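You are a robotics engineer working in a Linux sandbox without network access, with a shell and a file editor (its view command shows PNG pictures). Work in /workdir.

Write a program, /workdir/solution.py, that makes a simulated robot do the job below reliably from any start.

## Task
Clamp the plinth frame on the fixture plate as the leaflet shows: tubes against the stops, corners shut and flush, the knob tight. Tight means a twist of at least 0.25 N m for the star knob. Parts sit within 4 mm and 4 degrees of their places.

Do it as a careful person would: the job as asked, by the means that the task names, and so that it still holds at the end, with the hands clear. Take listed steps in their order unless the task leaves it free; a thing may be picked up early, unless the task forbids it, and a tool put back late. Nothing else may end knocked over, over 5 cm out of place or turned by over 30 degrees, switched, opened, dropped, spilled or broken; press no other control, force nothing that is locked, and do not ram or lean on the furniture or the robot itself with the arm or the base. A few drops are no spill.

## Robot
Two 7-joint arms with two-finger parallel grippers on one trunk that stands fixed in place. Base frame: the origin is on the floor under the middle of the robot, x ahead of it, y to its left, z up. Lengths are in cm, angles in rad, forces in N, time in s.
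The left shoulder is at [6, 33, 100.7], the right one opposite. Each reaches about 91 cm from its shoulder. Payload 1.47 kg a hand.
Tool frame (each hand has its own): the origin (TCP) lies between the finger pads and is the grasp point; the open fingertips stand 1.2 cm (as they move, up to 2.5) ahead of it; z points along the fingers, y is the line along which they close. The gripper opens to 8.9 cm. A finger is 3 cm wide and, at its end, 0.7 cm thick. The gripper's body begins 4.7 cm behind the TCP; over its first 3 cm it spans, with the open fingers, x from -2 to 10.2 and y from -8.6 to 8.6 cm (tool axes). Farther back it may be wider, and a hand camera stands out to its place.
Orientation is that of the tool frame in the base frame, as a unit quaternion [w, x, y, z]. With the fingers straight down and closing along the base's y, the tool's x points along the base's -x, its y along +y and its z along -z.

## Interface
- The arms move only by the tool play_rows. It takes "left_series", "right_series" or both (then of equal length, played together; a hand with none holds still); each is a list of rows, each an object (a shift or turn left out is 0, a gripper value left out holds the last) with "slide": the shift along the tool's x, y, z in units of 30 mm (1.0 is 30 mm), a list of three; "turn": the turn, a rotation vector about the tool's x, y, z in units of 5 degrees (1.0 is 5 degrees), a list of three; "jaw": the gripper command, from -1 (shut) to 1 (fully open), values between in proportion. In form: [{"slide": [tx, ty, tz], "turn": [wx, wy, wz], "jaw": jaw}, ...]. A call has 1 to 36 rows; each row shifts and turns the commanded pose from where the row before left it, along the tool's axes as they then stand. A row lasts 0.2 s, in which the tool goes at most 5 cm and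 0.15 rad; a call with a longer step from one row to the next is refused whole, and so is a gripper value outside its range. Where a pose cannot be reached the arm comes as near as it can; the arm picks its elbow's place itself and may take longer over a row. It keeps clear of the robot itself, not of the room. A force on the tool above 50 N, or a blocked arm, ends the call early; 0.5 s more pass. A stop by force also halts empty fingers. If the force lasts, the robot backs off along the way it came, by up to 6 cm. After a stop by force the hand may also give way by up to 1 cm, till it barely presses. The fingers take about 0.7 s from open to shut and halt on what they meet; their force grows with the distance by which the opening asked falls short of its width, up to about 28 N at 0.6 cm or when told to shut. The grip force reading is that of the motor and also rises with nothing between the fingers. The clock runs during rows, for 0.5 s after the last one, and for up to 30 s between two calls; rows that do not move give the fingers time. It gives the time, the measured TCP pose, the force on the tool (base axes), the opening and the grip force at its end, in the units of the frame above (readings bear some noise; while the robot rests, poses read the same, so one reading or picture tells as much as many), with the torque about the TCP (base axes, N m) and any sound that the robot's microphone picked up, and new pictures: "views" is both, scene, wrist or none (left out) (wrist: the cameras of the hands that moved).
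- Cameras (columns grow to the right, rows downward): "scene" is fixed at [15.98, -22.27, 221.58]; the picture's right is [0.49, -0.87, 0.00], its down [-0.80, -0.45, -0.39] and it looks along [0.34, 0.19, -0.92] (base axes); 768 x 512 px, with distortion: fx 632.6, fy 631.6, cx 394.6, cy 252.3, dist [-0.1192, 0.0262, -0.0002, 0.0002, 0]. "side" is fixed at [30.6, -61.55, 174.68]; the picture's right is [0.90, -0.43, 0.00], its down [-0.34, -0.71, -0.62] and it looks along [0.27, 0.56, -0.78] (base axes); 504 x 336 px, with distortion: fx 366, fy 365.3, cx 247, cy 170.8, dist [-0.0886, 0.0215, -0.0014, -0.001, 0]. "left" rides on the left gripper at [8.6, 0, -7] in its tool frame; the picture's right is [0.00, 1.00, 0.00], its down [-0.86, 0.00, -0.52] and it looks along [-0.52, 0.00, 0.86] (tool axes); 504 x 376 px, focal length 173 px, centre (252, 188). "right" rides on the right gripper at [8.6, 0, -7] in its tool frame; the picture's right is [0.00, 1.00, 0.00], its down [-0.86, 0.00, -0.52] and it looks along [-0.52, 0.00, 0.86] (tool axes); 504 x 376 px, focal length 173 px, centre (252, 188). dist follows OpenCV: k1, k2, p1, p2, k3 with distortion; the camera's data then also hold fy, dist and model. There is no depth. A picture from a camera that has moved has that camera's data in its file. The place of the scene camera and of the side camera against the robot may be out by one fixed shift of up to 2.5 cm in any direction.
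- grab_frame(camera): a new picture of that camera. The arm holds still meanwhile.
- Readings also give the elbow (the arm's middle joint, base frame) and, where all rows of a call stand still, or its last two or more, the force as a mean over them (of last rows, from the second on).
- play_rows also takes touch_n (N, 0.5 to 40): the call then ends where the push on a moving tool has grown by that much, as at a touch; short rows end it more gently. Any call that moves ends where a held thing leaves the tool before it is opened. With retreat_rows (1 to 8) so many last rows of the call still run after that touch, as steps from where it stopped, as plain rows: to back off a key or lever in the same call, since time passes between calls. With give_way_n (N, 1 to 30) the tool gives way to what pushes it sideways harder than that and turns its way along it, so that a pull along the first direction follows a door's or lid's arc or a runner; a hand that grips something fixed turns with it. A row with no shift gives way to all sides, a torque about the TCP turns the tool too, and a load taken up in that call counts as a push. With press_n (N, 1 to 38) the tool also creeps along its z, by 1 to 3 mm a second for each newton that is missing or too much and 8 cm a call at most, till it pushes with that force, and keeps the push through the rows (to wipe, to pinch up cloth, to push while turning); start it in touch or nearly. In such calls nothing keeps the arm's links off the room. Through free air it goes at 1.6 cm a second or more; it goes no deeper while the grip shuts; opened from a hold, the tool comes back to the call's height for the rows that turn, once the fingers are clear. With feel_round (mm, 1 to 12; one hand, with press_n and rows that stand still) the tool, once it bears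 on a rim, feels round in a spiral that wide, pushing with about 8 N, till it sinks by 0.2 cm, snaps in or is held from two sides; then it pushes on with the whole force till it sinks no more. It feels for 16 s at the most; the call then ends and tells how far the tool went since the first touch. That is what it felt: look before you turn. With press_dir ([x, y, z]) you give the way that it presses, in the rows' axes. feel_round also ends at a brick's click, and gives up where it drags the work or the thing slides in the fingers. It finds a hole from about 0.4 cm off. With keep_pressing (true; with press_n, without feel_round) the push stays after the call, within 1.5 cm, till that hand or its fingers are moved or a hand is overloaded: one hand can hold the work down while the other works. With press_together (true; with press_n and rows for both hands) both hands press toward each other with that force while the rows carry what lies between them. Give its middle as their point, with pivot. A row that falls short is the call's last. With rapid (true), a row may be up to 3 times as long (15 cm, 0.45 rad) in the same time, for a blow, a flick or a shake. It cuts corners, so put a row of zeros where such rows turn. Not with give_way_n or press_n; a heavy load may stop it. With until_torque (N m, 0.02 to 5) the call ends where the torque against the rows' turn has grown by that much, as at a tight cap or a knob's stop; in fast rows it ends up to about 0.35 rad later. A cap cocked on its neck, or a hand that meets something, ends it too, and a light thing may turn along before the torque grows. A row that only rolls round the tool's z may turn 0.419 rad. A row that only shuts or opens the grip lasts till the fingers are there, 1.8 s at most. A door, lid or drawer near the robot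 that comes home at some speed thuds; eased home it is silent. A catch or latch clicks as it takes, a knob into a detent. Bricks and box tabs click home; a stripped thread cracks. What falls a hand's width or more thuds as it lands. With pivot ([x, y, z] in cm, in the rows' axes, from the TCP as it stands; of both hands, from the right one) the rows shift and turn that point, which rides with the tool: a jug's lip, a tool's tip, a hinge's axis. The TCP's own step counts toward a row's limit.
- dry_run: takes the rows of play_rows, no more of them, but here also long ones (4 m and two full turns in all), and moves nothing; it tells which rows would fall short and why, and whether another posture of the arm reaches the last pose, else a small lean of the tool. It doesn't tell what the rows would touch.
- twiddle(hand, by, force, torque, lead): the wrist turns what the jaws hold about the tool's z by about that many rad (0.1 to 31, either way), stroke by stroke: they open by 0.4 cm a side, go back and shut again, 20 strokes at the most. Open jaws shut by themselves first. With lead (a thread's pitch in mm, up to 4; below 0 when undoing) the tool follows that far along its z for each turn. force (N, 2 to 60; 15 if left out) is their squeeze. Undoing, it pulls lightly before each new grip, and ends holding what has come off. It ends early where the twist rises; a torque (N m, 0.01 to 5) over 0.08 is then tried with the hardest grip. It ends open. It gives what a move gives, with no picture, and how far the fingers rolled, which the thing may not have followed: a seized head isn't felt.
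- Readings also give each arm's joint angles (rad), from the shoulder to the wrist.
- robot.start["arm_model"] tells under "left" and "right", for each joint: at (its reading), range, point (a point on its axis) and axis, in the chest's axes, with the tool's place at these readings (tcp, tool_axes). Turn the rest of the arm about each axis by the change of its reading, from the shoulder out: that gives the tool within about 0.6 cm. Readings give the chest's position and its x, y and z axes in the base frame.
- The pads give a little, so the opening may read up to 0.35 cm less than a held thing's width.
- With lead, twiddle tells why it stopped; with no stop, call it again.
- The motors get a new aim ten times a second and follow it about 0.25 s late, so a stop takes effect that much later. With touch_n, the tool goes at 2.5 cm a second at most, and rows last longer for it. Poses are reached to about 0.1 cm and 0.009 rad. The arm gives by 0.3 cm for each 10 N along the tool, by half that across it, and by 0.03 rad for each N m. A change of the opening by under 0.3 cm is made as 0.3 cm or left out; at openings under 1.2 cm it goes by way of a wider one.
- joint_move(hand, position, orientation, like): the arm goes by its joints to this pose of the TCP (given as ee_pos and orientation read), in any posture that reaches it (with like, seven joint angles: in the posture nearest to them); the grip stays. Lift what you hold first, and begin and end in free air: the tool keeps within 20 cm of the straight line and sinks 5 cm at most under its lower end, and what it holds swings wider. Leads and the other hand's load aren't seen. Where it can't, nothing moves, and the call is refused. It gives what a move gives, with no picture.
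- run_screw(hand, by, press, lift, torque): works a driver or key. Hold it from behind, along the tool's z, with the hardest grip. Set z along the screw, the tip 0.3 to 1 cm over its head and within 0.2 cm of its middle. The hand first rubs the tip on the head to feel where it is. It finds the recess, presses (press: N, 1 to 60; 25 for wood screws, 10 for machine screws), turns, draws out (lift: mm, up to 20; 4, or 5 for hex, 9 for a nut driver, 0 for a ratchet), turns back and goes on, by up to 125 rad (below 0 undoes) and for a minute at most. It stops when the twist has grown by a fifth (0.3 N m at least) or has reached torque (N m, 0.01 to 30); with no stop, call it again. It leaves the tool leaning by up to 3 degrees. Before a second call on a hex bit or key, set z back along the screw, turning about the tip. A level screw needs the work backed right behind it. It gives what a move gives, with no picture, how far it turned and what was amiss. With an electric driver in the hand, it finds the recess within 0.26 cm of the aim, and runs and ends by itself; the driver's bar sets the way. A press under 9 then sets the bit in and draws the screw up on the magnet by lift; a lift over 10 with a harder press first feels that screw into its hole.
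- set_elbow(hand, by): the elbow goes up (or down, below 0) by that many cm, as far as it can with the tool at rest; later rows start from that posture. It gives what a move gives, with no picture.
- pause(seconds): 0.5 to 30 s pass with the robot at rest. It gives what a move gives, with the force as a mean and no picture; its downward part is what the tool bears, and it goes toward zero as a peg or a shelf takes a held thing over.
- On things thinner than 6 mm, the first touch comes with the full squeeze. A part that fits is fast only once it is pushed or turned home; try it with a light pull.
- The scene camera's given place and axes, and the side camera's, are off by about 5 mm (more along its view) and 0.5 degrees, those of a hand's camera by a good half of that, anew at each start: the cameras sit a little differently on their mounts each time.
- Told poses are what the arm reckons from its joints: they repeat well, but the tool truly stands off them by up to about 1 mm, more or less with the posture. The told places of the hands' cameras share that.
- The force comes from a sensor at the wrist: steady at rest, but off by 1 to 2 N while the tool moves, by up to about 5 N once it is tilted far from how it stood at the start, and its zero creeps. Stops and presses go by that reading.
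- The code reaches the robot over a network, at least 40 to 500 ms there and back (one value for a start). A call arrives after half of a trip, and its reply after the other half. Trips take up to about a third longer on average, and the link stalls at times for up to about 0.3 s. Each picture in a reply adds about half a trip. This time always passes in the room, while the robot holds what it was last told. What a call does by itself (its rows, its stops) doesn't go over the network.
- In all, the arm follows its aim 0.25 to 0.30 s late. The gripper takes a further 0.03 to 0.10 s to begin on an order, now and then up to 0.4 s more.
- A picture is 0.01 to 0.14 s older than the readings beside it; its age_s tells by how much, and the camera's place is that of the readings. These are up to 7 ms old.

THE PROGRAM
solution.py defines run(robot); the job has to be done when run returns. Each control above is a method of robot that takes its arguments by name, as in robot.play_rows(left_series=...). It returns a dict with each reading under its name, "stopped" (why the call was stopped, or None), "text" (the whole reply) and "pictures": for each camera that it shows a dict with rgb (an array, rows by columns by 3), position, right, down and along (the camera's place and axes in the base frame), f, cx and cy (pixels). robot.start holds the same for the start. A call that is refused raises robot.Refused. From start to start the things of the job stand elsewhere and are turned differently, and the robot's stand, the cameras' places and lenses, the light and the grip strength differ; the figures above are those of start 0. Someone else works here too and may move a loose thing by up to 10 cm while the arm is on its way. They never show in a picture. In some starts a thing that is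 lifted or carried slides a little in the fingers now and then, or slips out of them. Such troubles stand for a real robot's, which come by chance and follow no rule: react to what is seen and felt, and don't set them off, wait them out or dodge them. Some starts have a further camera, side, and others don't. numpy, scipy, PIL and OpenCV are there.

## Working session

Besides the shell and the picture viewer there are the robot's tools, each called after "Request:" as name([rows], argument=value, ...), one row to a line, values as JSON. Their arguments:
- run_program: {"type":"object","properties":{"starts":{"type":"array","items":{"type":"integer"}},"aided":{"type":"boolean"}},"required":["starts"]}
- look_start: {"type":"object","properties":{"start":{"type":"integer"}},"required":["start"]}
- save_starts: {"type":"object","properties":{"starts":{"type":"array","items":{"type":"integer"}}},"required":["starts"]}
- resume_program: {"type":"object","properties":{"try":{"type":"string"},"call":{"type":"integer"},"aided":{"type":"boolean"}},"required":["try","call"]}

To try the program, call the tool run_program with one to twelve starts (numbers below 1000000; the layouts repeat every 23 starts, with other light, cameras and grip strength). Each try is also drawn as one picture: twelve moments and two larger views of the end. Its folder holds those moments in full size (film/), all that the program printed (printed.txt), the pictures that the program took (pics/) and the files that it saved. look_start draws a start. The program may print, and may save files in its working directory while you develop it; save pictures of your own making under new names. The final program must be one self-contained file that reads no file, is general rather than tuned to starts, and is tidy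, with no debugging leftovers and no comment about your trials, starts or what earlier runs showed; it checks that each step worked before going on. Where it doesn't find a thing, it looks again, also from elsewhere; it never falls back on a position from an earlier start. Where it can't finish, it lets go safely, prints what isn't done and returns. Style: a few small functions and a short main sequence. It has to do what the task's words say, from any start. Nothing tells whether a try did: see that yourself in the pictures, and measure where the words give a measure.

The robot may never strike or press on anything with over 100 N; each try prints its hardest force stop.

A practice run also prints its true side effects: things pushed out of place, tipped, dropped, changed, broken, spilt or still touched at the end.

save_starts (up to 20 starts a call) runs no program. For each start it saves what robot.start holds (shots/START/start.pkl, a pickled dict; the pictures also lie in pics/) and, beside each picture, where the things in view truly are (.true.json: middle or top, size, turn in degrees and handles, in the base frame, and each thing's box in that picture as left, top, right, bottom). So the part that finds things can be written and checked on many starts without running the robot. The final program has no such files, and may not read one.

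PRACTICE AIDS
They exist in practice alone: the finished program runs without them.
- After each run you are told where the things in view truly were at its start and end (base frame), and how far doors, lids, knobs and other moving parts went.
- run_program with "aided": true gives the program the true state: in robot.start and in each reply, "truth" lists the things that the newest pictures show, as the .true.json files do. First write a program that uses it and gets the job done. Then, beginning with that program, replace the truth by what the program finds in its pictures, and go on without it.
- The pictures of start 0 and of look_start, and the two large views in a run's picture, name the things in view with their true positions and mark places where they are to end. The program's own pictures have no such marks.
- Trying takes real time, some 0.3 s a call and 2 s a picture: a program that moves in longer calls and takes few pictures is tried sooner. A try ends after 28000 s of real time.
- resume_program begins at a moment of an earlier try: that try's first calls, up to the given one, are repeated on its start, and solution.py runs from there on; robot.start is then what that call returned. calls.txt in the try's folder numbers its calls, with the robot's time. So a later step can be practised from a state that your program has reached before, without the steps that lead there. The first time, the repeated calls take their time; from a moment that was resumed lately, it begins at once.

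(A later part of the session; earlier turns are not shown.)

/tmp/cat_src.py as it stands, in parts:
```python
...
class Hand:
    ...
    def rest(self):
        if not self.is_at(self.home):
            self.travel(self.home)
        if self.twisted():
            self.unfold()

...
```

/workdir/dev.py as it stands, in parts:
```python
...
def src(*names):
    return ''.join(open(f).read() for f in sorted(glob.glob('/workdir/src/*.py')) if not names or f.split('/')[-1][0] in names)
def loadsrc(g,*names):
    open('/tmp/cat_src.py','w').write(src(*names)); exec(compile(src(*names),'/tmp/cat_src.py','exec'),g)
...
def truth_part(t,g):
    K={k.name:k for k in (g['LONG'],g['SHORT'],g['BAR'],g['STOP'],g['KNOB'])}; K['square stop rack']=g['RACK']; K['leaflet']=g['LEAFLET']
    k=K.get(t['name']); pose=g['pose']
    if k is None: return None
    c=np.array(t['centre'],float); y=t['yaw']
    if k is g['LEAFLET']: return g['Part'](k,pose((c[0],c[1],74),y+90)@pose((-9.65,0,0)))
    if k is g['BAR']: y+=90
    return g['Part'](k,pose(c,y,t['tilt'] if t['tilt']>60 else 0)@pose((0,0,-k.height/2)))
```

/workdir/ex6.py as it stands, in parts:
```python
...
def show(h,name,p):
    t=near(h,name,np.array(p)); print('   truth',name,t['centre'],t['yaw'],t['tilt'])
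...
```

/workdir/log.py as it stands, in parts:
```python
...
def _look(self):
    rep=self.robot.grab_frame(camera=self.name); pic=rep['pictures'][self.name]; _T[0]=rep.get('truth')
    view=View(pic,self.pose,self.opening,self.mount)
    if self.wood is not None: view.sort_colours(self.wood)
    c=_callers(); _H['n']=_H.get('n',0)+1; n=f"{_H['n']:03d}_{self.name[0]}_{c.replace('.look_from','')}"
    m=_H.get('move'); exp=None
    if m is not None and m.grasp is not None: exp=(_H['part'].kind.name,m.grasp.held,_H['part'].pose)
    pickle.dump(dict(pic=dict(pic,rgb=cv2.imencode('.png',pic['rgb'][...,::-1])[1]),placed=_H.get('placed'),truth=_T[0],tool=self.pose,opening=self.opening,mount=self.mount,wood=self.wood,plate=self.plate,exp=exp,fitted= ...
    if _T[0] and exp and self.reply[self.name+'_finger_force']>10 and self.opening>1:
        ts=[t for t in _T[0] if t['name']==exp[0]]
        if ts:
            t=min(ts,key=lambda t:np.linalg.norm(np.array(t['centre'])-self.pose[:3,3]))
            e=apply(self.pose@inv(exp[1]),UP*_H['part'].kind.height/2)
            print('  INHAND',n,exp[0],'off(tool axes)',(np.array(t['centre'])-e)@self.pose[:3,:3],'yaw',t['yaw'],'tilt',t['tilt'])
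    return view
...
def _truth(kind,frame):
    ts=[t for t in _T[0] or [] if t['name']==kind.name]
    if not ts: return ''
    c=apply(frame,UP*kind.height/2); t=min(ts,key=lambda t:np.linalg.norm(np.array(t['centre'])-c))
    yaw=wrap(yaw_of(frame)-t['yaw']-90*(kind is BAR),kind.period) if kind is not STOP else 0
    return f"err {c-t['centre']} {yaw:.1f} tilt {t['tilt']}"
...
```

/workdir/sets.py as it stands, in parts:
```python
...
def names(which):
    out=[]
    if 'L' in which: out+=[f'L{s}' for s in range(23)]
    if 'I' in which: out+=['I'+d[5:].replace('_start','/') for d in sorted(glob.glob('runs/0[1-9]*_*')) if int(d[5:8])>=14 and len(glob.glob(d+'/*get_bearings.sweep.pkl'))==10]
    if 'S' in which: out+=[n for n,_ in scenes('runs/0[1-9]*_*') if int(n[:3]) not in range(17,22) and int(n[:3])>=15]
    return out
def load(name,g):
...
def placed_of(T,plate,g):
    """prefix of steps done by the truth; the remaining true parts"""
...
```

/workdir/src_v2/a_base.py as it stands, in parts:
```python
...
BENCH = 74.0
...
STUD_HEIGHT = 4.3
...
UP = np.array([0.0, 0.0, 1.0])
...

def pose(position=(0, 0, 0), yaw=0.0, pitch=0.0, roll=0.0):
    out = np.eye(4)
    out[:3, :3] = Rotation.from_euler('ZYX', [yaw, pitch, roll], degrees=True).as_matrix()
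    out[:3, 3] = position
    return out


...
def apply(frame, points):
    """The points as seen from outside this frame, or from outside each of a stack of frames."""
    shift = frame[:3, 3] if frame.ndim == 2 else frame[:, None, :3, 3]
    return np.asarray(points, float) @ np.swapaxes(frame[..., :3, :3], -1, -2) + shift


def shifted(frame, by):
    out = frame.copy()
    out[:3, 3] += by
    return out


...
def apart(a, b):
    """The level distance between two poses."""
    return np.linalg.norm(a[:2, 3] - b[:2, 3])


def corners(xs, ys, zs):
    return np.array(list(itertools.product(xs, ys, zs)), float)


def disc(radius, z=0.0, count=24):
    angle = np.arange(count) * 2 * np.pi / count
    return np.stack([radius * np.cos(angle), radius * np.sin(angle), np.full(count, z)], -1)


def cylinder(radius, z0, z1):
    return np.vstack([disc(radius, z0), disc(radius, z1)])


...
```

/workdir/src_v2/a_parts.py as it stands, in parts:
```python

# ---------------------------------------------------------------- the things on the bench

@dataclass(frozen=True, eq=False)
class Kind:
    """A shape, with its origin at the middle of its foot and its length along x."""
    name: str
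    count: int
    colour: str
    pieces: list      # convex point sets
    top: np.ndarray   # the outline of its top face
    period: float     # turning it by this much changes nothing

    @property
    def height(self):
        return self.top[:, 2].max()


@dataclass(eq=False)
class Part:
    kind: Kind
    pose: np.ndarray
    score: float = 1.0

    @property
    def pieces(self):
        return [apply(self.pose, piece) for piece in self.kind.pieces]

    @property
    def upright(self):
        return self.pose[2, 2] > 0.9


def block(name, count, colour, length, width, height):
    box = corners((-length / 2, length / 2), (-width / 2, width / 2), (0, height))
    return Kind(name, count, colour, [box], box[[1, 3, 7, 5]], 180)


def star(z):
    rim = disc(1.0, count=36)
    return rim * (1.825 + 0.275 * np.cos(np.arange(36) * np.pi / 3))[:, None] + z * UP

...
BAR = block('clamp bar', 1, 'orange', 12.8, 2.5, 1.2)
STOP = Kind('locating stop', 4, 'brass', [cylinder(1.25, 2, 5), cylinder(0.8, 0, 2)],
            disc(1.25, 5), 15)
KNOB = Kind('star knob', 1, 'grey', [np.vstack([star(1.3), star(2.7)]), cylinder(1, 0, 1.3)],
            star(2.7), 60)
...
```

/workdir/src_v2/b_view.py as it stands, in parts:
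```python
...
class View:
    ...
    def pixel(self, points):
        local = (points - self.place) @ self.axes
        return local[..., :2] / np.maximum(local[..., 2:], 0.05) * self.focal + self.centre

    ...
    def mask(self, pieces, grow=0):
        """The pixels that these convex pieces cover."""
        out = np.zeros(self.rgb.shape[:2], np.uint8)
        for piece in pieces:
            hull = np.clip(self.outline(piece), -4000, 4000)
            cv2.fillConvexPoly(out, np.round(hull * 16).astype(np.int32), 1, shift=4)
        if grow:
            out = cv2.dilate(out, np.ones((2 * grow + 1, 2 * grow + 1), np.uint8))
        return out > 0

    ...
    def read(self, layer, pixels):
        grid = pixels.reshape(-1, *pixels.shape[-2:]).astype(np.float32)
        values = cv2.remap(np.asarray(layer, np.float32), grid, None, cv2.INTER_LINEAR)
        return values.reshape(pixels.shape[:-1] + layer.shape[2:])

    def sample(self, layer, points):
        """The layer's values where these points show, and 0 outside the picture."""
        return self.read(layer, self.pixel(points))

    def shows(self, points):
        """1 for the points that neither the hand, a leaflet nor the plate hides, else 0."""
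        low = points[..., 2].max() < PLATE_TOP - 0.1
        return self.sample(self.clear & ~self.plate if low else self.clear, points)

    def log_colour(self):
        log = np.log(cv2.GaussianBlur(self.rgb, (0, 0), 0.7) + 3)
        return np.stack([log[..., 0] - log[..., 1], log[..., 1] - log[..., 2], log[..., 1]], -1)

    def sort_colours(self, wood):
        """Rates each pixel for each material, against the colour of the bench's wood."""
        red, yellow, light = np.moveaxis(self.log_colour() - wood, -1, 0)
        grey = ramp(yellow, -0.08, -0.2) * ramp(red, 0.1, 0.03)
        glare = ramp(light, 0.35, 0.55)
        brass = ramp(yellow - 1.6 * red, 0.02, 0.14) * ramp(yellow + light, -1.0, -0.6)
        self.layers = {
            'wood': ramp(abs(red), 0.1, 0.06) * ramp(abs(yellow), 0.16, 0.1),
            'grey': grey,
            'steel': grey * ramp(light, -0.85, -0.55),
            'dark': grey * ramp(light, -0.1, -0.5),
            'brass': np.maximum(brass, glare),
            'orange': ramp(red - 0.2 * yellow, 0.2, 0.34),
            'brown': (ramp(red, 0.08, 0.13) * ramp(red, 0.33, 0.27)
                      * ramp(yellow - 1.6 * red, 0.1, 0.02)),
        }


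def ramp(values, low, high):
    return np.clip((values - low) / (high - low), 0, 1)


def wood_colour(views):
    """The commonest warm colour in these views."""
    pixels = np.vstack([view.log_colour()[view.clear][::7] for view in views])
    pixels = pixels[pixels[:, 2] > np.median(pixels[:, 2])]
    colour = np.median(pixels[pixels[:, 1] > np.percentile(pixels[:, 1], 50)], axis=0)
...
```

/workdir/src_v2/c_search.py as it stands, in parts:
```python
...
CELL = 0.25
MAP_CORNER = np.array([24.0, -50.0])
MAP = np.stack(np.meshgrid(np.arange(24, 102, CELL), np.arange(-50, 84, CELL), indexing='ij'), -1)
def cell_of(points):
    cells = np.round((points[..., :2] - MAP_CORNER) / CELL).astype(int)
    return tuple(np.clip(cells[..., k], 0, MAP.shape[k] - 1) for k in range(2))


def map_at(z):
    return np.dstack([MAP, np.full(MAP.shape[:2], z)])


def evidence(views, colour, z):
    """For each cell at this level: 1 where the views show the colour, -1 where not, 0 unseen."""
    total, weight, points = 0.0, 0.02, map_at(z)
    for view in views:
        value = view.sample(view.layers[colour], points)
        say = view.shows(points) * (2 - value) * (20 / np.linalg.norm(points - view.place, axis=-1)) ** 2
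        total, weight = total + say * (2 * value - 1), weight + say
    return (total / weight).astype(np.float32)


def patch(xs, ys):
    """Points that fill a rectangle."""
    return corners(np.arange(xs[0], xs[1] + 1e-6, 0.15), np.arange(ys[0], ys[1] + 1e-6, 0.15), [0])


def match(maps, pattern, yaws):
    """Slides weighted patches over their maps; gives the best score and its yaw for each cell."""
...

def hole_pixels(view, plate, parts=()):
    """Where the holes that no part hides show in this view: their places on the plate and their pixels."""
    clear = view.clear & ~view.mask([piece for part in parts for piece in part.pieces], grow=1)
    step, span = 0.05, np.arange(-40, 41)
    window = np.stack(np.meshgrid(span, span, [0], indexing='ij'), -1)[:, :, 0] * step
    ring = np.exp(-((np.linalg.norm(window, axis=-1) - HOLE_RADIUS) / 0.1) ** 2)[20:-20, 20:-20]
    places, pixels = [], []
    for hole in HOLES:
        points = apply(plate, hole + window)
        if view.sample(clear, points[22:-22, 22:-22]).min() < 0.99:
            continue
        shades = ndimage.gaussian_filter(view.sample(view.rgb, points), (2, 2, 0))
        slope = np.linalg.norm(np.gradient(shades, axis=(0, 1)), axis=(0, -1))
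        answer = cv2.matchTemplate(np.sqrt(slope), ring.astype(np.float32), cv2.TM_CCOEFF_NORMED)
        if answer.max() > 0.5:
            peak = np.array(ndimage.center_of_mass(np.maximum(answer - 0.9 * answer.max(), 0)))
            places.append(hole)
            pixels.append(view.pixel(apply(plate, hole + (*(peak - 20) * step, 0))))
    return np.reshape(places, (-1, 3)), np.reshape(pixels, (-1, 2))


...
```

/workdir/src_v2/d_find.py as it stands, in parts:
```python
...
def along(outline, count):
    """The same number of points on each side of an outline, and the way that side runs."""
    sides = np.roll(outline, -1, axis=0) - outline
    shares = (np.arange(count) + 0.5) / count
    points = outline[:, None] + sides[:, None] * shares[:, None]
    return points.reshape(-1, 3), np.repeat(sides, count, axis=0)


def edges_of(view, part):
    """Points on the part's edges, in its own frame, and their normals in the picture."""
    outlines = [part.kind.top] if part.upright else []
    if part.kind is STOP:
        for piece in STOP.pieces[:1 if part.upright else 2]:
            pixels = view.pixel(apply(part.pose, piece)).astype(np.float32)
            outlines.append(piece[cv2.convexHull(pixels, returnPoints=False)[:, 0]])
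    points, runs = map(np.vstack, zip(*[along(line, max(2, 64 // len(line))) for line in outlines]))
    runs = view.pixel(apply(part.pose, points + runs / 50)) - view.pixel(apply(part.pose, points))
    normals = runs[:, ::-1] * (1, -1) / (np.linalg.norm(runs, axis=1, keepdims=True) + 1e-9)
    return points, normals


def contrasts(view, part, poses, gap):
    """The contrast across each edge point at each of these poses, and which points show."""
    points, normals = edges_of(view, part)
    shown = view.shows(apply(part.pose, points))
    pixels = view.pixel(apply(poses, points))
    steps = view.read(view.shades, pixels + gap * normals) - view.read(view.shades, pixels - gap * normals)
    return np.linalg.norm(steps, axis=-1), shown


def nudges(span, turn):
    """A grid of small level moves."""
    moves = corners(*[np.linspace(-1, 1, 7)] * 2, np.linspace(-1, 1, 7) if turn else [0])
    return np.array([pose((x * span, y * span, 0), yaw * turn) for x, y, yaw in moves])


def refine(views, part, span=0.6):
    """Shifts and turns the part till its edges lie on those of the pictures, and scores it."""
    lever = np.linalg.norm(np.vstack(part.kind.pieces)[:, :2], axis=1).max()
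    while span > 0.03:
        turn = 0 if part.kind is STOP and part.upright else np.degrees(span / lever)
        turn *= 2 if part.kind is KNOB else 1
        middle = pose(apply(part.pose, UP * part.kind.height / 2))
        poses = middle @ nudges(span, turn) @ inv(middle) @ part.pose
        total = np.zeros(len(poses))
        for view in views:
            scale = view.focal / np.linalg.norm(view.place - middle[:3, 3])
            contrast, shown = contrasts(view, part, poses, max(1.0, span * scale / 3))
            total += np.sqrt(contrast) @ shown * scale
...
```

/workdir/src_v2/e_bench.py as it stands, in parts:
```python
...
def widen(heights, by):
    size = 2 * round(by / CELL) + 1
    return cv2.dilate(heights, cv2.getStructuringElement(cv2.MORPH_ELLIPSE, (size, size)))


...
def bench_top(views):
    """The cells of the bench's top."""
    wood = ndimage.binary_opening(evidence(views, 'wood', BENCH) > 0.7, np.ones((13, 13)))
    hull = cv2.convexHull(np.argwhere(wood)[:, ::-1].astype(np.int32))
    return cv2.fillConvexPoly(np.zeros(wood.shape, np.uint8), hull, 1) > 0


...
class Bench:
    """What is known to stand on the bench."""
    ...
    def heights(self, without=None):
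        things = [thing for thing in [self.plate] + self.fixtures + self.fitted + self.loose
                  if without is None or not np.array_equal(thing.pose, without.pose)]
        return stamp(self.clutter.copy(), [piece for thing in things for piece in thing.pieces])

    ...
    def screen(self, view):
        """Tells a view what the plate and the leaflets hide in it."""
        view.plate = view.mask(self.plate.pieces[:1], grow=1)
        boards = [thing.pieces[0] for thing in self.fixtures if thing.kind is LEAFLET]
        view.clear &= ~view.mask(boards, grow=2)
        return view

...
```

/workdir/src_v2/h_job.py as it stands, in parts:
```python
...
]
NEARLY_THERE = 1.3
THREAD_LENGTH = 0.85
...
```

```bash
cd /workdir; export OMP_NUM_THREADS=1 OPENBLAS_NUM_THREADS=1; python3 - <<'E'
import re
def sub(f,a,b,n=1):
    s=open(f).read(); assert s.count(a)>=1,(f,a); open(f,'w').write(s.replace(a,b) if n==0 else s.replace(a,b,n))
open('src/a_parts.py','w').write('''

# ---------------------------------------------------------------- the things on the bench

@dataclass(frozen=True, eq=False)
class Kind:
    """A shape, with its origin at the middle of its foot and its length along x."""
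    name: str
    count: int
    colour: str
    pieces: list    # convex point sets
    faces: list     # the outlines of its flat faces, the top one first
    period: float   # turning it by this much changes nothing
    stances: tuple = ((0, 0),)  # the pitches and rolls at which it comes to rest

    @property
    def top(self):
        return self.faces[0]

    @property
    def middle(self):
        return UP * self.top[:, 2].max() / 2

    @property
    def is_round(self):
        return self.period < 180


@dataclass(eq=False)
class Part:
    kind: Kind
    pose: np.ndarray
    score: float = 1.0

    @property
    def pieces(self):
        return [apply(self.pose, piece) for piece in self.kind.pieces]

    @property
    def middle(self):
        return apply(self.pose, self.kind.middle)

    @property
    def foot(self):
        return np.vstack(self.pieces)[:, 2].min()

    @property
    def upright(self):
        return self.pose[2, 2] > 0.999


def block(name, count, colour, length, width, height, **more):
    box = corners((-length / 2, length / 2), (-width / 2, width / 2), (0, height))
    return Kind(name, count, colour, [box], [box[[1, 3, 7, 5]], box[[2, 3, 7, 6]]], 180, **more)


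def star(z):
    rim = disc(1.0, count=36)
    return rim * (1.825 - 0.275 * np.cos(np.arange(36) * np.pi / 3))[:, None] + z * UP


def resting(kind, pitch=0.0, roll=0.0):
    """The pose of a part that rests in this stance, with its middle over the origin."""
    frame = pose(pitch=pitch, roll=roll) @ pose(-kind.middle)
    return shifted(frame, -UP * Part(kind, frame).foot)


LONG = block('long tube', 2, 'steel', 22.4, 2, 2)
SHORT = block('short tube', 2, 'steel', 8.3, 2, 2)
BAR = block('clamp bar', 1, 'orange', 12.8, 2.5, 1.2, stances=((0, 0), (0, 90)))
STOP = Kind('locating stop', 4, 'brass', [cylinder(1.25, 2, 5), cylinder(0.8, 0, 2)],
            [disc(1.25, 5), disc(1.25, 2), disc(0.8, 0)], 15, ((0, 0), (90, 0), (180, 0)))
KNOB = Kind('star knob', 1, 'black', [np.vstack([star(1.3), star(2.7)]), cylinder(1, 0, 1.3)],
            [star(2.7), star(1.3), disc(1, 0)], 60, ((0, 0), (58, 0), (90, 0), (180, 0)))
RACK = block('rack', 1, 'brown', 10, 10, 2.4)
PLATE = Kind('plate', 1, 'dark', [corners((-10, 10), (-15, 15), (-4, 0)),
                                  cylinder(0.5, 0, STUD_HEIGHT)], [], 360)
BOARD = np.array([(0, -21, 0.4), (0, 21, 0.4), (13.4, 21, 26.5), (13.4, -21, 26.5)])
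LEAFLET = Kind('leaflet', 2, 'grey', [np.vstack([BOARD, corners((0, 19.3), (-21, 21), (0,))])],
               [BOARD], 360)
PIN_LENGTH = 2.0
''')
sub('src/a_base.py','''def pose(position=(0, 0, 0), yaw=0.0, pitch=0.0, roll=0.0):
    out = np.eye(4)
    out[:3, :3] = Rotation.from_euler('ZYX', [yaw, pitch, roll], degrees=True).as_matrix()
    out[:3, 3] = position
    return out
''','''def poses(rows):
    """A stack of poses from rows of x, y, z, yaw, pitch and roll."""
    out = np.tile(np.eye(4), (len(rows), 1, 1))
    out[:, :3, :3] = Rotation.from_euler('ZYX', rows[:, 3:], degrees=True).as_matrix()
    out[:, :3, 3] = rows[:, :3]
    return out


def pose(position=(0, 0, 0), yaw=0.0, pitch=0.0, roll=0.0):
    return poses(np.array([(*position, yaw, pitch, roll)], float))[0]
''')
sub('src/b_view.py','''            'steel': grey * ramp(light, -0.85, -0.55),
''','')
sub('src/b_view.py','''                      * ramp(yellow - 1.6 * red, 0.1, 0.02)),
        }
''','''                      * ramp(yellow - 1.6 * red, 0.1, 0.02)),
        }

    def mark_plate(self, body):
        """Notes where the plate shows. There, tubes are lighter than it and the knob is darker."""
        self.plate = self.mask([body], grow=1)
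        light = self.log_colour()[..., 2]
        light -= np.median(np.append(light[self.plate & self.clear], 0))
        grey, dark = self.layers['grey'], self.layers['dark']
        self.layers['steel'] = np.where(self.plate, grey * ramp(light, 0.15, 0.4), grey)
        self.layers['black'] = np.where(self.plate, grey * ramp(light, -0.03, -0.2), dark)
''')
sub('src/b_view.py','''        if grow:
            out = cv2''','''        if grow:
            out = cv2''')
sub('src/c_search.py','''def evidence(views, colour, z):
    """For each cell at this level: 1 where the views show the colour, -1 where not, 0 unseen."""
    total, weight, points = 0.0, 0.02, map_at(z)
''','''def evidence(views, colour, z, every=1):
    """For each cell at this level: 1 where the views show the colour, -1 where not, 0 unseen."""
    total, weight, points = 0.0, 0.02, map_at(z)[::every, ::every]
''')
sub('src/c_search.py','''def hole_pixels(''','''def find_leaflets(views):
    """The leaflets' stands, by their grey front edges."""
    patches = [(patch((0.3, 3), (-20.7, 20.7)), 0.3), (patch((-2.5, -0.5), (-21, 21)), -0.3)]
    for side in ((1, 1, 1), (1, -1, 1)):
        patches += [(patch((0.3, 4), (18.5, 20.7)) * side, 0.1), (patch((0, 10), (21.4, 23)) * side, -0.1)]
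    score, yaw = match({'grey': evidence(views, 'grey', BENCH + 0.5)}, {'grey': patches}, np.arange(-20, 21, 2))
    for cell in np.argwhere((score == ndimage.maximum_filter(score, 11)) & (score > 0.3)):
        yield Part(LEAFLET, pose((*MAP[tuple(cell)], BENCH), yaw[tuple(cell)]), score[tuple(cell)])


def hole_pixels(''')
s=open('src/d_find.py').read()
head=s[:s.index('def edges_of')]
open('src/d_find.py','w').write(head+'''def edges_of(view, part):
    """Points on the part's edges, in its own frame, and their normals in the picture."""
    kind = part.kind
    ways = [face.mean(axis=0) - kind.middle for face in kind.faces]
    outlines = [face for face, way in zip(kind.faces, ways)
                if part.pose[2, :3] @ way > 0.7 * np.linalg.norm(way) or kind is LEAFLET]
    if kind is STOP or not outlines:
        for piece in kind.pieces[:1 if part.pose[2, 2] > 0.7 else 2]:
            pixels = view.pixel(apply(part.pose, piece)).astype(np.float32)
            outlines.append(piece[cv2.convexHull(pixels, returnPoints=False)[:, 0]])
    points, runs = map(np.vstack, zip(*[along(line, max(2, 64 // len(line))) for line in outlines]))
    runs = view.pixel(apply(part.pose, points + runs / 50)) - view.pixel(apply(part.pose, points))
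    normals = runs[:, ::-1] * (1, -1) / (np.linalg.norm(runs, axis=1, keepdims=True) + 1e-9)
    return points, normals


def contrasts(view, part, frames, gap):
    """The contrast across each edge point at each of these poses, and which points show."""
    points, normals = edges_of(view, part)
    shown = view.shows(apply(part.pose, points))
    pixels = view.pixel(apply(frames, points))
    steps = view.read(view.shades, pixels + gap * normals) - view.read(view.shades, pixels - gap * normals)
    return np.linalg.norm(steps, axis=-1), shown


def refine(views, part, span=0.6):
    """Shifts and turns the part till its edges lie on those of the pictures, and scores it."""
    lever = np.linalg.norm(np.vstack(part.kind.pieces)[:, :2], axis=1).max()
    steps = np.linspace(-1, 1, 7)
    turns = [0] if part.kind is STOP and abs(part.pose[2, 2]) > 0.999 else steps * (1 + (part.kind is KNOB))
    nudges = np.array(list(itertools.product(steps, steps, [0], np.degrees(turns) / lever, [0], [0])))
    while span > 0.03:
        frames = pose(part.middle) @ poses(nudges * span) @ pose(-part.middle) @ part.pose
        total = np.zeros(len(frames))
        for view in views:
            scale = view.focal / np.linalg.norm(view.place - part.middle)
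            contrast, shown = contrasts(view, part, frames, max(1.0, span * scale / 3))
            total += np.sqrt(contrast) @ shown * scale
        part = Part(part.kind, frames[np.argmax(total)] if total.any() else part.pose)
        span /= 2
    return Part(part.kind, part.pose, likeness(views, part))


@functools.lru_cache
def probes(kind):
    """Points inside a part, and points just outside it."""
    extent = np.vstack(kind.pieces)
    points = np.random.default_rng(0).uniform(extent.min(axis=0) - 1, extent.max(axis=0) + 1, (4000, 3))
    hulls = [ConvexHull(piece).equations for piece in kind.pieces]
    gap = np.min([(points @ hull[:, :3].T + hull[:, 3]).max(axis=1) for hull in hulls], axis=0)
    return points[gap < -0.2][:100], points[(gap > 0.3) & (gap < 0.9)][:150]


def likeness(views, part):
    """From 0 to 1: how well the pictures bear out the part's colour and edges."""
    inside = apply(part.pose, probes(part.kind)[0])
    inside = inside[inside[:, 2] > part.middle[2]]
    layer = 'grey' if part.kind.colour in ('steel', 'black') else part.kind.colour
    colour, edge = np.zeros(2), np.zeros(2)
    for view in views:
        weight = (20 / np.linalg.norm(view.place - part.middle)) ** 2
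        shown = view.shows(inside)
        colour += weight * np.array([view.sample(view.layers[layer], inside) @ shown, shown.sum()]) / len(shown)
        contrast, shown = contrasts(view, part, part.pose[None], 1.5)
        edge += weight * np.array([ramp(contrast[0], 0.25, 0.75) @ shown, shown.sum()]) / len(shown)
    return colour[0] / (colour[1] + 0.02) * edge[0] / (edge[1] + 0.02)


VOXEL = 2 * CELL
LEVELS = np.arange(BENCH + VOXEL / 2, BENCH + 11, VOXEL)
FIRST_VOXEL = np.r_[MAP_CORNER, LEVELS[0]]


class Search:
    """Looks for one kind of part in any stance, in the space that the views show in its colour."""

    def __init__(self, views, kind, heights, top):
        self.kind, self.random = kind, np.random.default_rng(0)
        self.support = -widen(-heights, 0.25)
        self.space = np.dstack([evidence(views, kind.colour, z, 2) for z in LEVELS])
        self.space[LEVELS < np.where(top, widen(heights, 0.25), np.inf)[::2, ::2, None]] = 0
        self.seeds = np.argwhere(ndimage.uniform_filter(self.space, 2) > 0.3) * VOXEL + FIRST_VOXEL
        extent = np.vstack(kind.pieces)
        self.skin = np.vstack([along(np.roll(extent, k, axis=0), 1)[0] for k in (0,)] + [extent]) - kind.middle
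        self.lever = np.ptp(extent, axis=0).max() / 2

    def dropped(self, rows):
        """The rows, each set on the bench, on what stands there, or into a hole of that: whichever is nearest."""
        frames = poses(rows)
        rows = rows.copy()
        lowest = apply(frames, np.vstack(self.kind.pieces) - self.kind.middle)[..., 2].min(axis=1)
        inside = apply(frames, probes(self.kind)[0][:30] - self.kind.middle)
        floor = self.support[cell_of(inside)].max(axis=1)
        hole = floor - PIN_LENGTH * (self.kind is STOP) * (frames[:, 2, 2] > 0.9)
        rises = np.maximum([floor * 0, floor, hole], BENCH) - lowest
        rows[:, 2] += np.take_along_axis(rises, abs(rises).argmin(axis=0)[None], 0)[0]
        return rows

    def scores(self, rows):
        frames = poses(rows) @ pose(-self.kind.middle)
        inside, outside = [ndimage.map_coordinates(self.space, ((apply(frames, points) - FIRST_VOXEL) / VOXEL).T,
                                                   order=1, cval=-1).mean(axis=0) for points in probes(self.kind)]
        return (inside - outside) / 2

    def candidates(self, pitch, roll, lean):
        """The best rough poses in this stance, or leaning out of it by up to that much."""
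        count, random = int(1500 * self.lever), self.random
        if not len(self.seeds):
            return []
        rows = self.dropped(np.c_[random.choice(self.seeds, count), random.uniform(-180, 180, count),
                                  pitch + random.uniform(-lean, lean, count), np.full(count, roll)])
        rows = rows[np.argsort(-self.scores(rows))]
        _, firsts = np.unique(np.round(rows[:, :2] / 4), axis=0, return_index=True)
        rows = rows[np.sort(firsts)[:24]]
        reach = np.array([1, 1, 1, 57 / self.lever, 57 / self.lever * (lean > 0), 0])
        for span in np.geomspace(1.5, 0.1, 14):
            nudges = random.normal(size=(24, 6)) * (random.random((24, 6)) < 0.6) * reach * span
            tries = self.dropped((rows[:, None] + nudges * (np.arange(24) > 0)[:, None]).reshape(-1, 6))
            scores = self.scores(tries).reshape(len(rows), -1)
            rows = tries.reshape(len(rows), -1, 6)[np.arange(len(rows)), scores.argmax(axis=1)]
        return [Part(self.kind, frame, score)
                for frame, score in zip(poses(rows) @ pose(-self.kind.middle), scores.max(axis=1))]
''')
sub('src/e_bench.py',"view.plate = view.mask(self.plate.pieces[:1], grow=1)","view.mark_plate(self.plate.pieces[0])")
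E
cat > t_vox.py <<'E'
from sets import *
import sys
loadsrc(globals(),*'abcde'); exec(open('src/h_job.py').read().split('NEARLY_THERE')[0])
def scene(name):
    r=load(name,globals())
    if r is None: return
    views,T,plate=r; b=Bench(plate); b.placed,T=placed_of(T,plate,globals())
    b.top=bench_top([b.screen(v) for v in views]); b.clutter=np.full(MAP.shape[:2],BENCH,np.float32); top=widen(b.top.astype(np.uint8),1.0)>0
    for p in sorted(find_leaflets(views),key=lambda p:-p.score):
        if top[cell_of(p.pose[:3,3])] and len(b.fixtures)<2 and all(apart(p.pose,q.pose)>35 for q in b.fixtures):
            q=refine(views,p,0.8)
            if (q.score+p.score)/2>0.45: b.fixtures.append(q)
    for v in views: b.screen(v)
    t0=time.time(); out={}
    for kind in (RACK,LONG,SHORT,BAR,KNOB,STOP):
        ts=[t for t in T if t['name']==kind.name]
        if not ts and kind is not RACK: continue
        S=Search(views,kind,b.heights(),top); C=[]
        for (pitch,roll),lean in itertools.product(kind.stances,(0,30) if kind is not RACK else (0,)):
            got=[]
            for p in sorted(S.candidates(pitch,roll,lean),key=lambda p:-p.score):
                if p.score>0.3 and all(np.linalg.norm(p.middle-q.middle)>1.5 for q in got) and len(got)<kind.count+4: got.append(p)
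            for p in got:
                q=refine(views,p,0.8); C.append(dict(vol=p.score,lik=q.score,pose=q.pose,rough=p.pose,mid=q.middle,lean=lean,st=(pitch,roll)))
        if kind is RACK:
            c=max(C,key=lambda c:c['vol']+c['lik']); b.fixtures.append(Part(RACK,c['pose']))
        for t in ts:
            near=[c for c in C if np.linalg.norm(c['mid']-t['centre'])<1]
            if near: b.loose.append(Part(kind,max(near,key=lambda c:c['vol']+c['lik']-0.1*(c['lean']>0))['pose']))
        out[kind.name]=(C,ts)
    pickle.dump(out,open('v/vox/'+name.replace('/','_')+'.pkl','wb')); print(name,'%.0fs'%(time.time()-t0),end=' ',flush=True)
for n in sys.argv[1:]: scene(n)
E
cat > t_vox2.py <<'E'
from dev import *
import sys,os
def wrap(a,p): return (a+p/2)%p-p/2
W=float(os.environ.get('W',0.5)); P=float(os.environ.get('P',0.06)); LOW=float(os.environ.get('LOW',0.6)); n=bad=0
for f in sorted(glob.glob('v/vox/*.pkl')):
    line=[]
    for name,(C,ts) in pickle.load(open(f,'rb')).items():
        for c in C: c['s']=W*c['vol']+(1-W)*c['lik']-P*(c['lean']>0)
        rnd=name in('locating stop','star knob')
        def dt(c,t):
            tilt=np.degrees(np.arccos(np.clip(c['pose'][2,2],-1,1)))
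            return abs(tilt-t['tilt']) if rnd else min(abs(wrap(tilt+sg*t['tilt'],180 if 'bar' in name else 90)) for sg in (1,-1))
        for t in ts:
            n+=1; near=[c for c in C if np.linalg.norm(c['mid']-t['centre'])<2.5]; tag=f"{name[:3]}@{np.round(t['centre']).astype(int).tolist()}t{t['tilt']}".replace(', ',',')
            if not near: line.append(tag+' MISS'); bad+=1; continue
            c=max(near,key=lambda c:c['s']); e=np.linalg.norm(c['mid']-t['centre'])
            if e>0.6 or dt(c,t)>12 or c['s']<LOW:
                bad+=1; good=[g for g in near if np.linalg.norm(g['mid']-t['centre'])<0.6 and dt(g,t)<12]; g=max(good,key=lambda c:c['s']) if good else None
                line.append(tag+f" v{c['vol']:.2f} l{c['lik']:.2f} e{e:.1f} dt{dt(c,t):.0f}"+(f" (good v{g['vol']:.2f} l{g['lik']:.2f})" if g and g is not c else ''))
        if ts:
            far=[c for c in C if all(np.linalg.norm(c['mid']-t['centre'])>(3 if rnd else 6) for t in ts)]
            if far and max(c['s'] for c in far)>LOW+0.05:
                c=max(far,key=lambda c:c['s']); line.append(f"F{name[:3]} v{c['vol']:.2f} l{c['lik']:.2f}@{c['mid'].round().astype(int).tolist()}".replace(', ',','))
    if line and len(sys.argv)<2: print(f[6:-4],' | '.join(line))
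print(bad,'of',n)
E
mkdir -p v/vox; (python3 t_vox.py L0 L4 016/23:049 016/24:049 016/25:067 > /tmp/a.txt 2>&1 & python3 t_vox.py 016/26:034 016/27:034 016/27:064 016/28:123 015/13:029 > /tmp/b.txt 2>&1; wait); tail -n 8 /tmp/a.txt /tmp/b.txt; python3 t_vox2.py
```

```text
==> /tmp/a.txt <==
                           ~~~~~^^^
  File "/workdir/t_vox.py", line 7, in scene
    views,T,plate=r; b=Bench(plate); b.placed,T=placed_of(T,plate,globals())
                                                ~~~~~~~~~^^^^^^^^^^^^^^^^^^^
  File "/workdir/sets.py", line 28, in placed_of
    c=g['apply'](plate@st.place,g['UP']*st.kind.height/2)
                                        ^^^^^^^^^^^^^^
AttributeError: 'Kind' object has no attribute 'height'

==> /tmp/b.txt <==
                           ~~~~~^^^
  File "/workdir/t_vox.py", line 7, in scene
    views,T,plate=r; b=Bench(plate); b.placed,T=placed_of(T,plate,globals())
                                                ~~~~~~~~~^^^^^^^^^^^^^^^^^^^
  File "/workdir/sets.py", line 28, in placed_of
    c=g['apply'](plate@st.place,g['UP']*st.kind.height/2)
                                        ^^^^^^^^^^^^^^
AttributeError: 'Kind' object has no attribute 'height'
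0 of 0
```

```bash
cd /workdir; export OMP_NUM_THREADS=1 OPENBLAS_NUM_THREADS=1; sed -i "s/g\['UP'\]\*st.kind.height\/2/st.kind.middle/" sets.py; sed -i "s/UP\*_H\['part'\].kind.height\/2/_H['part'].kind.middle/; s/UP\*kind.height\/2/kind.middle/" log.py; sed -i 's/pose((0,0,-k.height\/2))/pose(-k.middle)/' dev.py;  (python3 t_vox.py L0 L4 016/23:049 016/24:049 016/25:067 > /tmp/a.txt 2>&1 & python3 t_vox.py 016/26:034 016/27:034 016/27:064 016/28:123 015/13:029 > /tmp/b.txt 2>&1; wait); tail -n 8 /tmp/a.txt /tmp/b.txt; python3 t_vox2.py
```

```text
==> /tmp/a.txt <==
L0 22s L4 21s 016/23:049 18s 016/24:049 24s 016/25:067 24s 
==> /tmp/b.txt <==
016/26:034 17s 016/27:034 26s 016/27:064 23s 016/28:123 24s 015/13:029 23s 015_13:029 sho@[78,33,75]t0 MISS | Fsta v0.60 l0.72@[67,79,76] | Floc v0.50 l0.82@[68,46,76]
016_23:049 Fcla v0.76 l0.70@[62,46,80] | sta@[53,0,79]t180 MISS | Fsta v0.57 l0.77@[79,63,76]
016_24:049 lon@[64,11,79]t180 MISS | sho@[68,15,79]t0 v0.66 l0.75 e0.8 dt10 | Floc v0.58 l0.77@[69,46,76]
016_25:067 lon@[66,6,79]t0 v0.60 l0.88 e0.7 dt3
016_26:034 lon@[64,6,79]t0 MISS
016_27:034 Fcla v0.72 l0.74@[62,50,80] | loc@[77,-4,76]t123 v0.62 l0.93 e1.4 dt47 | Floc v0.81 l0.77@[69,52,76]
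016_27:064 sho@[66,30,75]t134 v0.69 l0.84 e0.4 dt44 | loc@[77,-4,76]t123 v0.66 l0.85 e1.3 dt47 | Floc v0.71 l0.81@[69,51,77]
016_28:123 lon@[67,2,79]t0 v0.60 l0.86 e1.1 dt5 | sho@[57,10,79]t0 MISS | loc@[64,-6,78]t0 v0.63 l0.57 e2.1 dt180 | loc@[65,17,78]t7 v0.44 l0.46 e2.5 dt83 | loc@[65,18,78]t1 v0.59 l0.50 e2.2 dt179 | Floc v0.51 l0.81@[68,46,76]
L0 Fcla v0.69 l0.80@[60,45,80] | Floc v0.64 l0.75@[68,45,76]
L4 Floc v0.66 l0.84@[68,51,76]
14 of 86
```

```bash
cd /workdir; export OMP_NUM_THREADS=1 OPENBLAS_NUM_THREADS=1; cat > t_vox3.py <<'E'
from sets import *
import sys
loadsrc(globals(),*'abcde'); exec(open('src/h_job.py').read().split('NEARLY_THERE')[0])
ims=[]
for a in sys.argv[1:]:
    name,c=a.split('@'); c=np.array(eval(c),float)
    views,T,plate=load(name,globals()); b=Bench(plate); b.placed,T=placed_of(T,plate,globals())
    b.top=bench_top([b.screen(v) for v in views]); b.clutter=np.full(MAP.shape[:2],BENCH,np.float32); top=widen(b.top.astype(np.uint8),1.0)>0
    t=min(T,key=lambda t:np.linalg.norm(t['centre']-c)); kind={k.name:k for k in (LONG,SHORT,BAR,STOP,KNOB)}[t['name']]
    S=Search(views,kind,b.heights(),top); row=np.array([[*t['centre'],t['yaw'],t['tilt'] if kind.is_round else 0,0]],float)
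    p=Part(kind,poses(row)[0]@pose(-kind.middle)); q=refine(views,p,0.3)
    print(a,t['centre'],t['yaw'],'vol',S.scores(row),'dropped z',S.dropped(row)[0,2],'lik',q.score,'seeds',len(S.seeds),(np.linalg.norm(S.seeds-t['centre'],axis=1)<2).sum())
    i,j=(np.array(t['centre'][:2])-MAP_CORNER)//VOXEL; i,j=int(i),int(j); k=int((t['centre'][2]-74)//VOXEL)
    ims.append(np.hstack([cv2.resize(np.pad(S.space[i-24:i+24,j-24:j+24,kk],1)[::-1,::-1],None,fx=4,fy=4,interpolation=0) for kk in range(k-2,k+3)]))
cv2.imwrite('v/c.png',(np.vstack(ims)*127+127).astype(np.uint8))
E
python3 t_vox3.py 016/24:049@64,11,79 016/26:034@64,6,79 016/28:123@57,10,79 016/28:123@64,-6,78 016/23:049@53,0,79 015/13:029@78,33,75
```

```text
016/24:049@64,11,79 [63.5, 11.2, 79.0] 95.0 vol [0.37] dropped z 79.07238006591797 lik 0.9327365028573434 seeds 120413 62
016/26:034@64,6,79 [63.7, 5.9, 79.0] -85.0 vol [0.35] dropped z 79.017822265625 lik 0.83541909725195 seeds 129497 76
016/28:123@57,10,79 [57.2, 10.5, 79.0] 27.0 vol [0.35] dropped z 79.05069732666016 lik 0.9711838733621403 seeds 126338 90
016/28:123@64,-6,78 [64.0, -6.5, 78.5] -78.0 vol [0.48] dropped z 78.55069732666016 lik 0.8951135146918799 seeds 668 45
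016/23:049@53,0,79 [53.0, 0.1, 79.3] 65.0 vol [0.34] dropped z 79.362451171875 lik 0.7614739252286568 seeds 42137 119
015/13:029@78,33,75 [77.8, 33.2, 75.0] -125.0 vol [0.72] dropped z 75.0 lik 0.9503755948997638 seeds 120788 144
```

View /workdir/v/c.png

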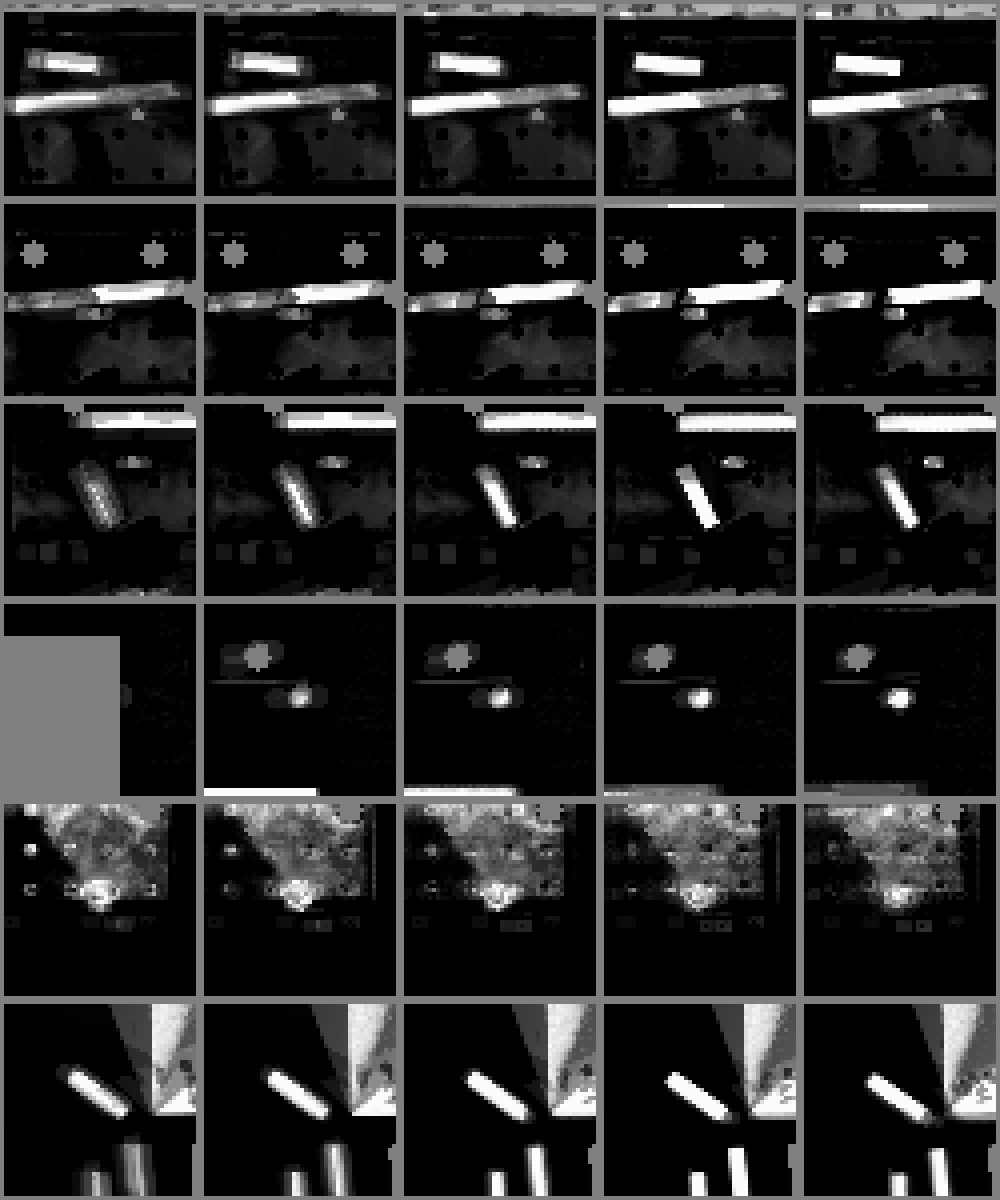

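```bash
cd /workdir; export OMP_NUM_THREADS=1 OPENBLAS_NUM_THREADS=1; cat > ed.py <<'E'
def sub(f,a,b,n=1):
    f=f if '.' in f else [x for x in __import__('glob').glob('/workdir/src/*.py') if x.split('/')[-1].startswith(f)][0]
    s=open(f).read(); assert s.count(a)>=1,(f,a); open(f,'w').write(s.replace(a,b) if n==0 else s.replace(a,b,n))
def cut(f,a,b,new):
    """replaces from the start of a up to (not including) b; b=None: to the end"""
    f=f if '.' in f else [x for x in __import__('glob').glob('/workdir/src/*.py') if x.split('/')[-1].startswith(f)][0]
    s=open(f).read(); i=s.index(a); j=len(s) if b is None else s.index(b,i+1); open(f,'w').write(s[:i]+new+s[j:])
E
python3 - <<'E'
from ed import *
cut('d_','class Search',None,'''class Search:
    """Looks for one kind of part in any stance, in the space that the views show in its colour."""

    def __init__(self, views, kind, heights, top):
        self.kind, self.random = kind, np.random.default_rng(0)
        self.support = -widen(-heights, 0.25)
        self.space = np.dstack([evidence(views, kind.colour, z, 2) for z in LEVELS])
        standing_out = ndimage.uniform_filter(self.space, 2) - ndimage.uniform_filter(self.space, (13, 13, 2))
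        over = LEVELS - np.where(top, widen(heights, 0.25), np.inf)[::2, ::2, None]
        self.space[over < 0] = 0
        self.seeds = np.argwhere((standing_out > 0.5) & (over > 0) & (over < 4)) * VOXEL + FIRST_VOXEL
        self.extent = np.vstack(kind.pieces) - kind.middle
        self.inside, self.outside = [points - kind.middle for points in probes(kind)]
        self.lever = np.ptp(self.extent, axis=0).max() / 2

    def dropped(self, rows, sink):
        """The rows, each set on the bench or on what stands there, whichever is nearer."""
        frames = poses(rows)
        lowest = apply(frames, self.extent)[..., 2].min(axis=1)
        floor = np.maximum(self.support[cell_of(apply(frames, self.inside[:30]))].max(axis=1) - sink, BENCH)
        rise = np.where(lowest > (floor + BENCH) / 2, floor, BENCH) - lowest
        return rows + np.outer(rise, (0, 0, 1, 0, 0, 0))

    def scores(self, rows):
        """Up to 1, for its colour inside a part (most of all high up) and none around it."""
        def mean(points, weights):
            values = ndimage.map_coordinates(self.space, ((points - FIRST_VOXEL) / VOXEL).T, order=1).T
            return np.average(values, axis=1, weights=weights)

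        frames = poses(rows)
        inside, outside = apply(frames, self.inside), apply(frames, self.outside)
        lowest = inside[..., 2].min(axis=1, keepdims=True)
        return (mean(inside, inside[..., 2] - lowest) - mean(outside, outside[..., 2] > lowest)) / 2

    def climb(self, rows, stance, lean):
        """Moves each of the rows to the best score near it."""
        reach = np.array([1, 1, 1, 57 / self.lever, 57 / self.lever, 0])
        for span in np.geomspace(1.5, 0.1, 14):
            nudges = self.random.normal(size=(24, 6)) * (self.random.random((24, 6)) < 0.6) * reach * span
            nudges[0] = 0
            tries = (rows[:, None] + nudges).reshape(-1, 6)
            tries[:, 4] = np.clip(tries[:, 4], stance.pitch - lean, stance.pitch + lean)
            tries = self.dropped(tries, stance.sink)
            scores = self.scores(tries).reshape(len(rows), -1)
            rows = tries.reshape(len(rows), -1, 6)[np.arange(len(rows)), scores.argmax(axis=1)]
        return rows

    def leaders(self, rows, count):
        """The best rows, with no two in one place."""
        scores, chosen = self.scores(rows), []
        while len(chosen) < count and scores.max() > 0:
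            chosen.append(rows[np.argmax(scores)])
            scores[np.linalg.norm(rows[:, :3] - chosen[-1][:3], axis=1) < 2] = 0
        return np.reshape(chosen, (-1, 6))

    def candidates(self, stance, lean):
        """The best rough poses in this stance, or leaning out of it by up to that much."""
        count, random = int(1500 * self.lever), self.random
        if not len(self.seeds):
            return []
        rows = np.c_[random.choice(self.seeds, count), random.uniform(-180, 180, count),
                     stance.pitch + random.uniform(-lean, lean, count), np.full(count, stance.roll)]
        rows = self.leaders(self.dropped(rows, stance.sink), 24)
        if not len(rows):
            return []
        rows = self.leaders(self.climb(rows, stance, lean), self.kind.count + 4)
        return [Part(self.kind, frame, score)
                for frame, score in zip(poses(rows) @ pose(-self.kind.middle), self.scores(rows))]
''')
sub('a_parts','''@dataclass(frozen=True, eq=False)
class Kind:''','''@dataclass(frozen=True)
class Stance:
    """A way in which a part comes to rest."""
    pitch: float = 0.0
    roll: float = 0.0
    sink: float = 0.0  # how deep it stands in a hole


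@dataclass(frozen=True, eq=False)
class Kind:''')
sub('a_parts',"    stances: tuple = ((0, 0),)  # the pitches and rolls at which it comes to rest","    stances: tuple = (Stance(),)")
sub('a_parts',"stances=((0, 0), (0, 90))","stances=(Stance(), Stance(roll=90))")
sub('a_parts',"((0, 0), (90, 0), (180, 0))","(Stance(), Stance(90), Stance(180), Stance(sink=2))")
sub('a_parts',"((0, 0), (58, 0), (90, 0), (180, 0))","(Stance(), Stance(58), Stance(90), Stance(180))")
sub('a_parts',"PIN_LENGTH = 2.0\n","")
cut('b_',"        light = self.log_colour()[..., 2]\n","        grey, dark","""        light, shown = self.log_colour()[..., 2], self.plate & self.clear
        light -= np.median(np.append(light[shown], 0))
        light -= cv2.medianBlur(np.uint8(np.clip(light * shown * 60 + 128, 0, 255)), 61) / 60 - 128 / 60
""")
sub('t_vox.py',"for (pitch,roll),lean in","for st,lean in")
sub('t_vox.py',"S.candidates(pitch,roll,lean)","S.candidates(st,lean)")
sub('t_vox.py',"st=(pitch,roll)","st=(st.pitch,st.roll,st.sink)")
sub('t_vox.py',"            got=[]\n","            got=[]\n            if st.sink and lean: continue\n")
E
(python3 t_vox.py L0 L4 016/23:049 016/24:049 016/25:067 > /tmp/a.txt 2>&1 & python3 t_vox.py 016/26:034 016/27:034 016/27:064 016/28:123 015/13:029 > /tmp/b.txt 2>&1; wait); tail -n 8 /tmp/a.txt /tmp/b.txt; python3 t_vox2.py
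```

```text
==> /tmp/a.txt <==
L0 22s L4 21s 016/23:049 17s 016/24:049 24s 016/25:067 22s 
==> /tmp/b.txt <==
016/26:034 18s 016/27:034 24s 016/27:064 24s 016/28:123 22s 015/13:029 23s 015_13:029 Floc v0.65 l0.81@[68,46,76]
016_23:049 sta@[53,0,79]t180 MISS
016_24:049 Floc v0.70 l0.76@[69,46,76]
016_25:067 Floc v0.64 l0.76@[68,46,76]
016_26:034 Fsho v0.69 l0.66@[64,3,81] | cla@[58,10,80]t96 v0.62 l0.65 e1.1 dt6
016_27:034 loc@[77,-4,76]t123 v0.61 l0.85 e0.7 dt33 | Floc v0.76 l0.77@[69,51,77]
016_27:064 sho@[66,30,75]t134 v0.57 l0.85 e0.4 dt44 | loc@[77,-4,76]t123 v0.61 l0.81 e2.0 dt55 | Floc v0.69 l0.71@[68,51,76]
016_28:123 Fsho v0.69 l0.65@[66,7,81] | loc@[65,17,78]t7 v0.57 l0.74 e1.2 dt7 | Floc v0.66 l0.81@[68,46,76]
L0 Floc v0.79 l0.84@[69,46,77]
L4 Floc v0.68 l0.83@[68,51,76]
6 of 86
```

```bash
cd /workdir; export OMP_NUM_THREADS=1 OPENBLAS_NUM_THREADS=1; cat > par.sh <<'E'
#!/bin/bash
# par.sh script WHICH : runs script on all scenes in two halves
cd /workdir; export OMP_NUM_THREADS=1 OPENBLAS_NUM_THREADS=1
python3 -c "
from sets import *
n=names('$2'); print(' '.join(n[0::2])); print(' '.join(n[1::2]))" > /tmp/halves.txt
python3 $1 $(sed -n 1p /tmp/halves.txt) > /tmp/a.txt 2>&1 &
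python3 $1 $(sed -n 2p /tmp/halves.txt) > /tmp/b.txt 2>&1
wait
E
chmod +x par.sh; ./par.sh t_vox.py LIS; tail -c 200 /tmp/a.txt /tmp/b.txt; python3 t_vox2.py | sed 's/ *|* *Floc[^|]*//' | awk 'NF>1' | cut -c1-260
```

```text
Still running in the background as job /tmp/bash_jobs.1000/d594e39194c2 (pid 4740).
```

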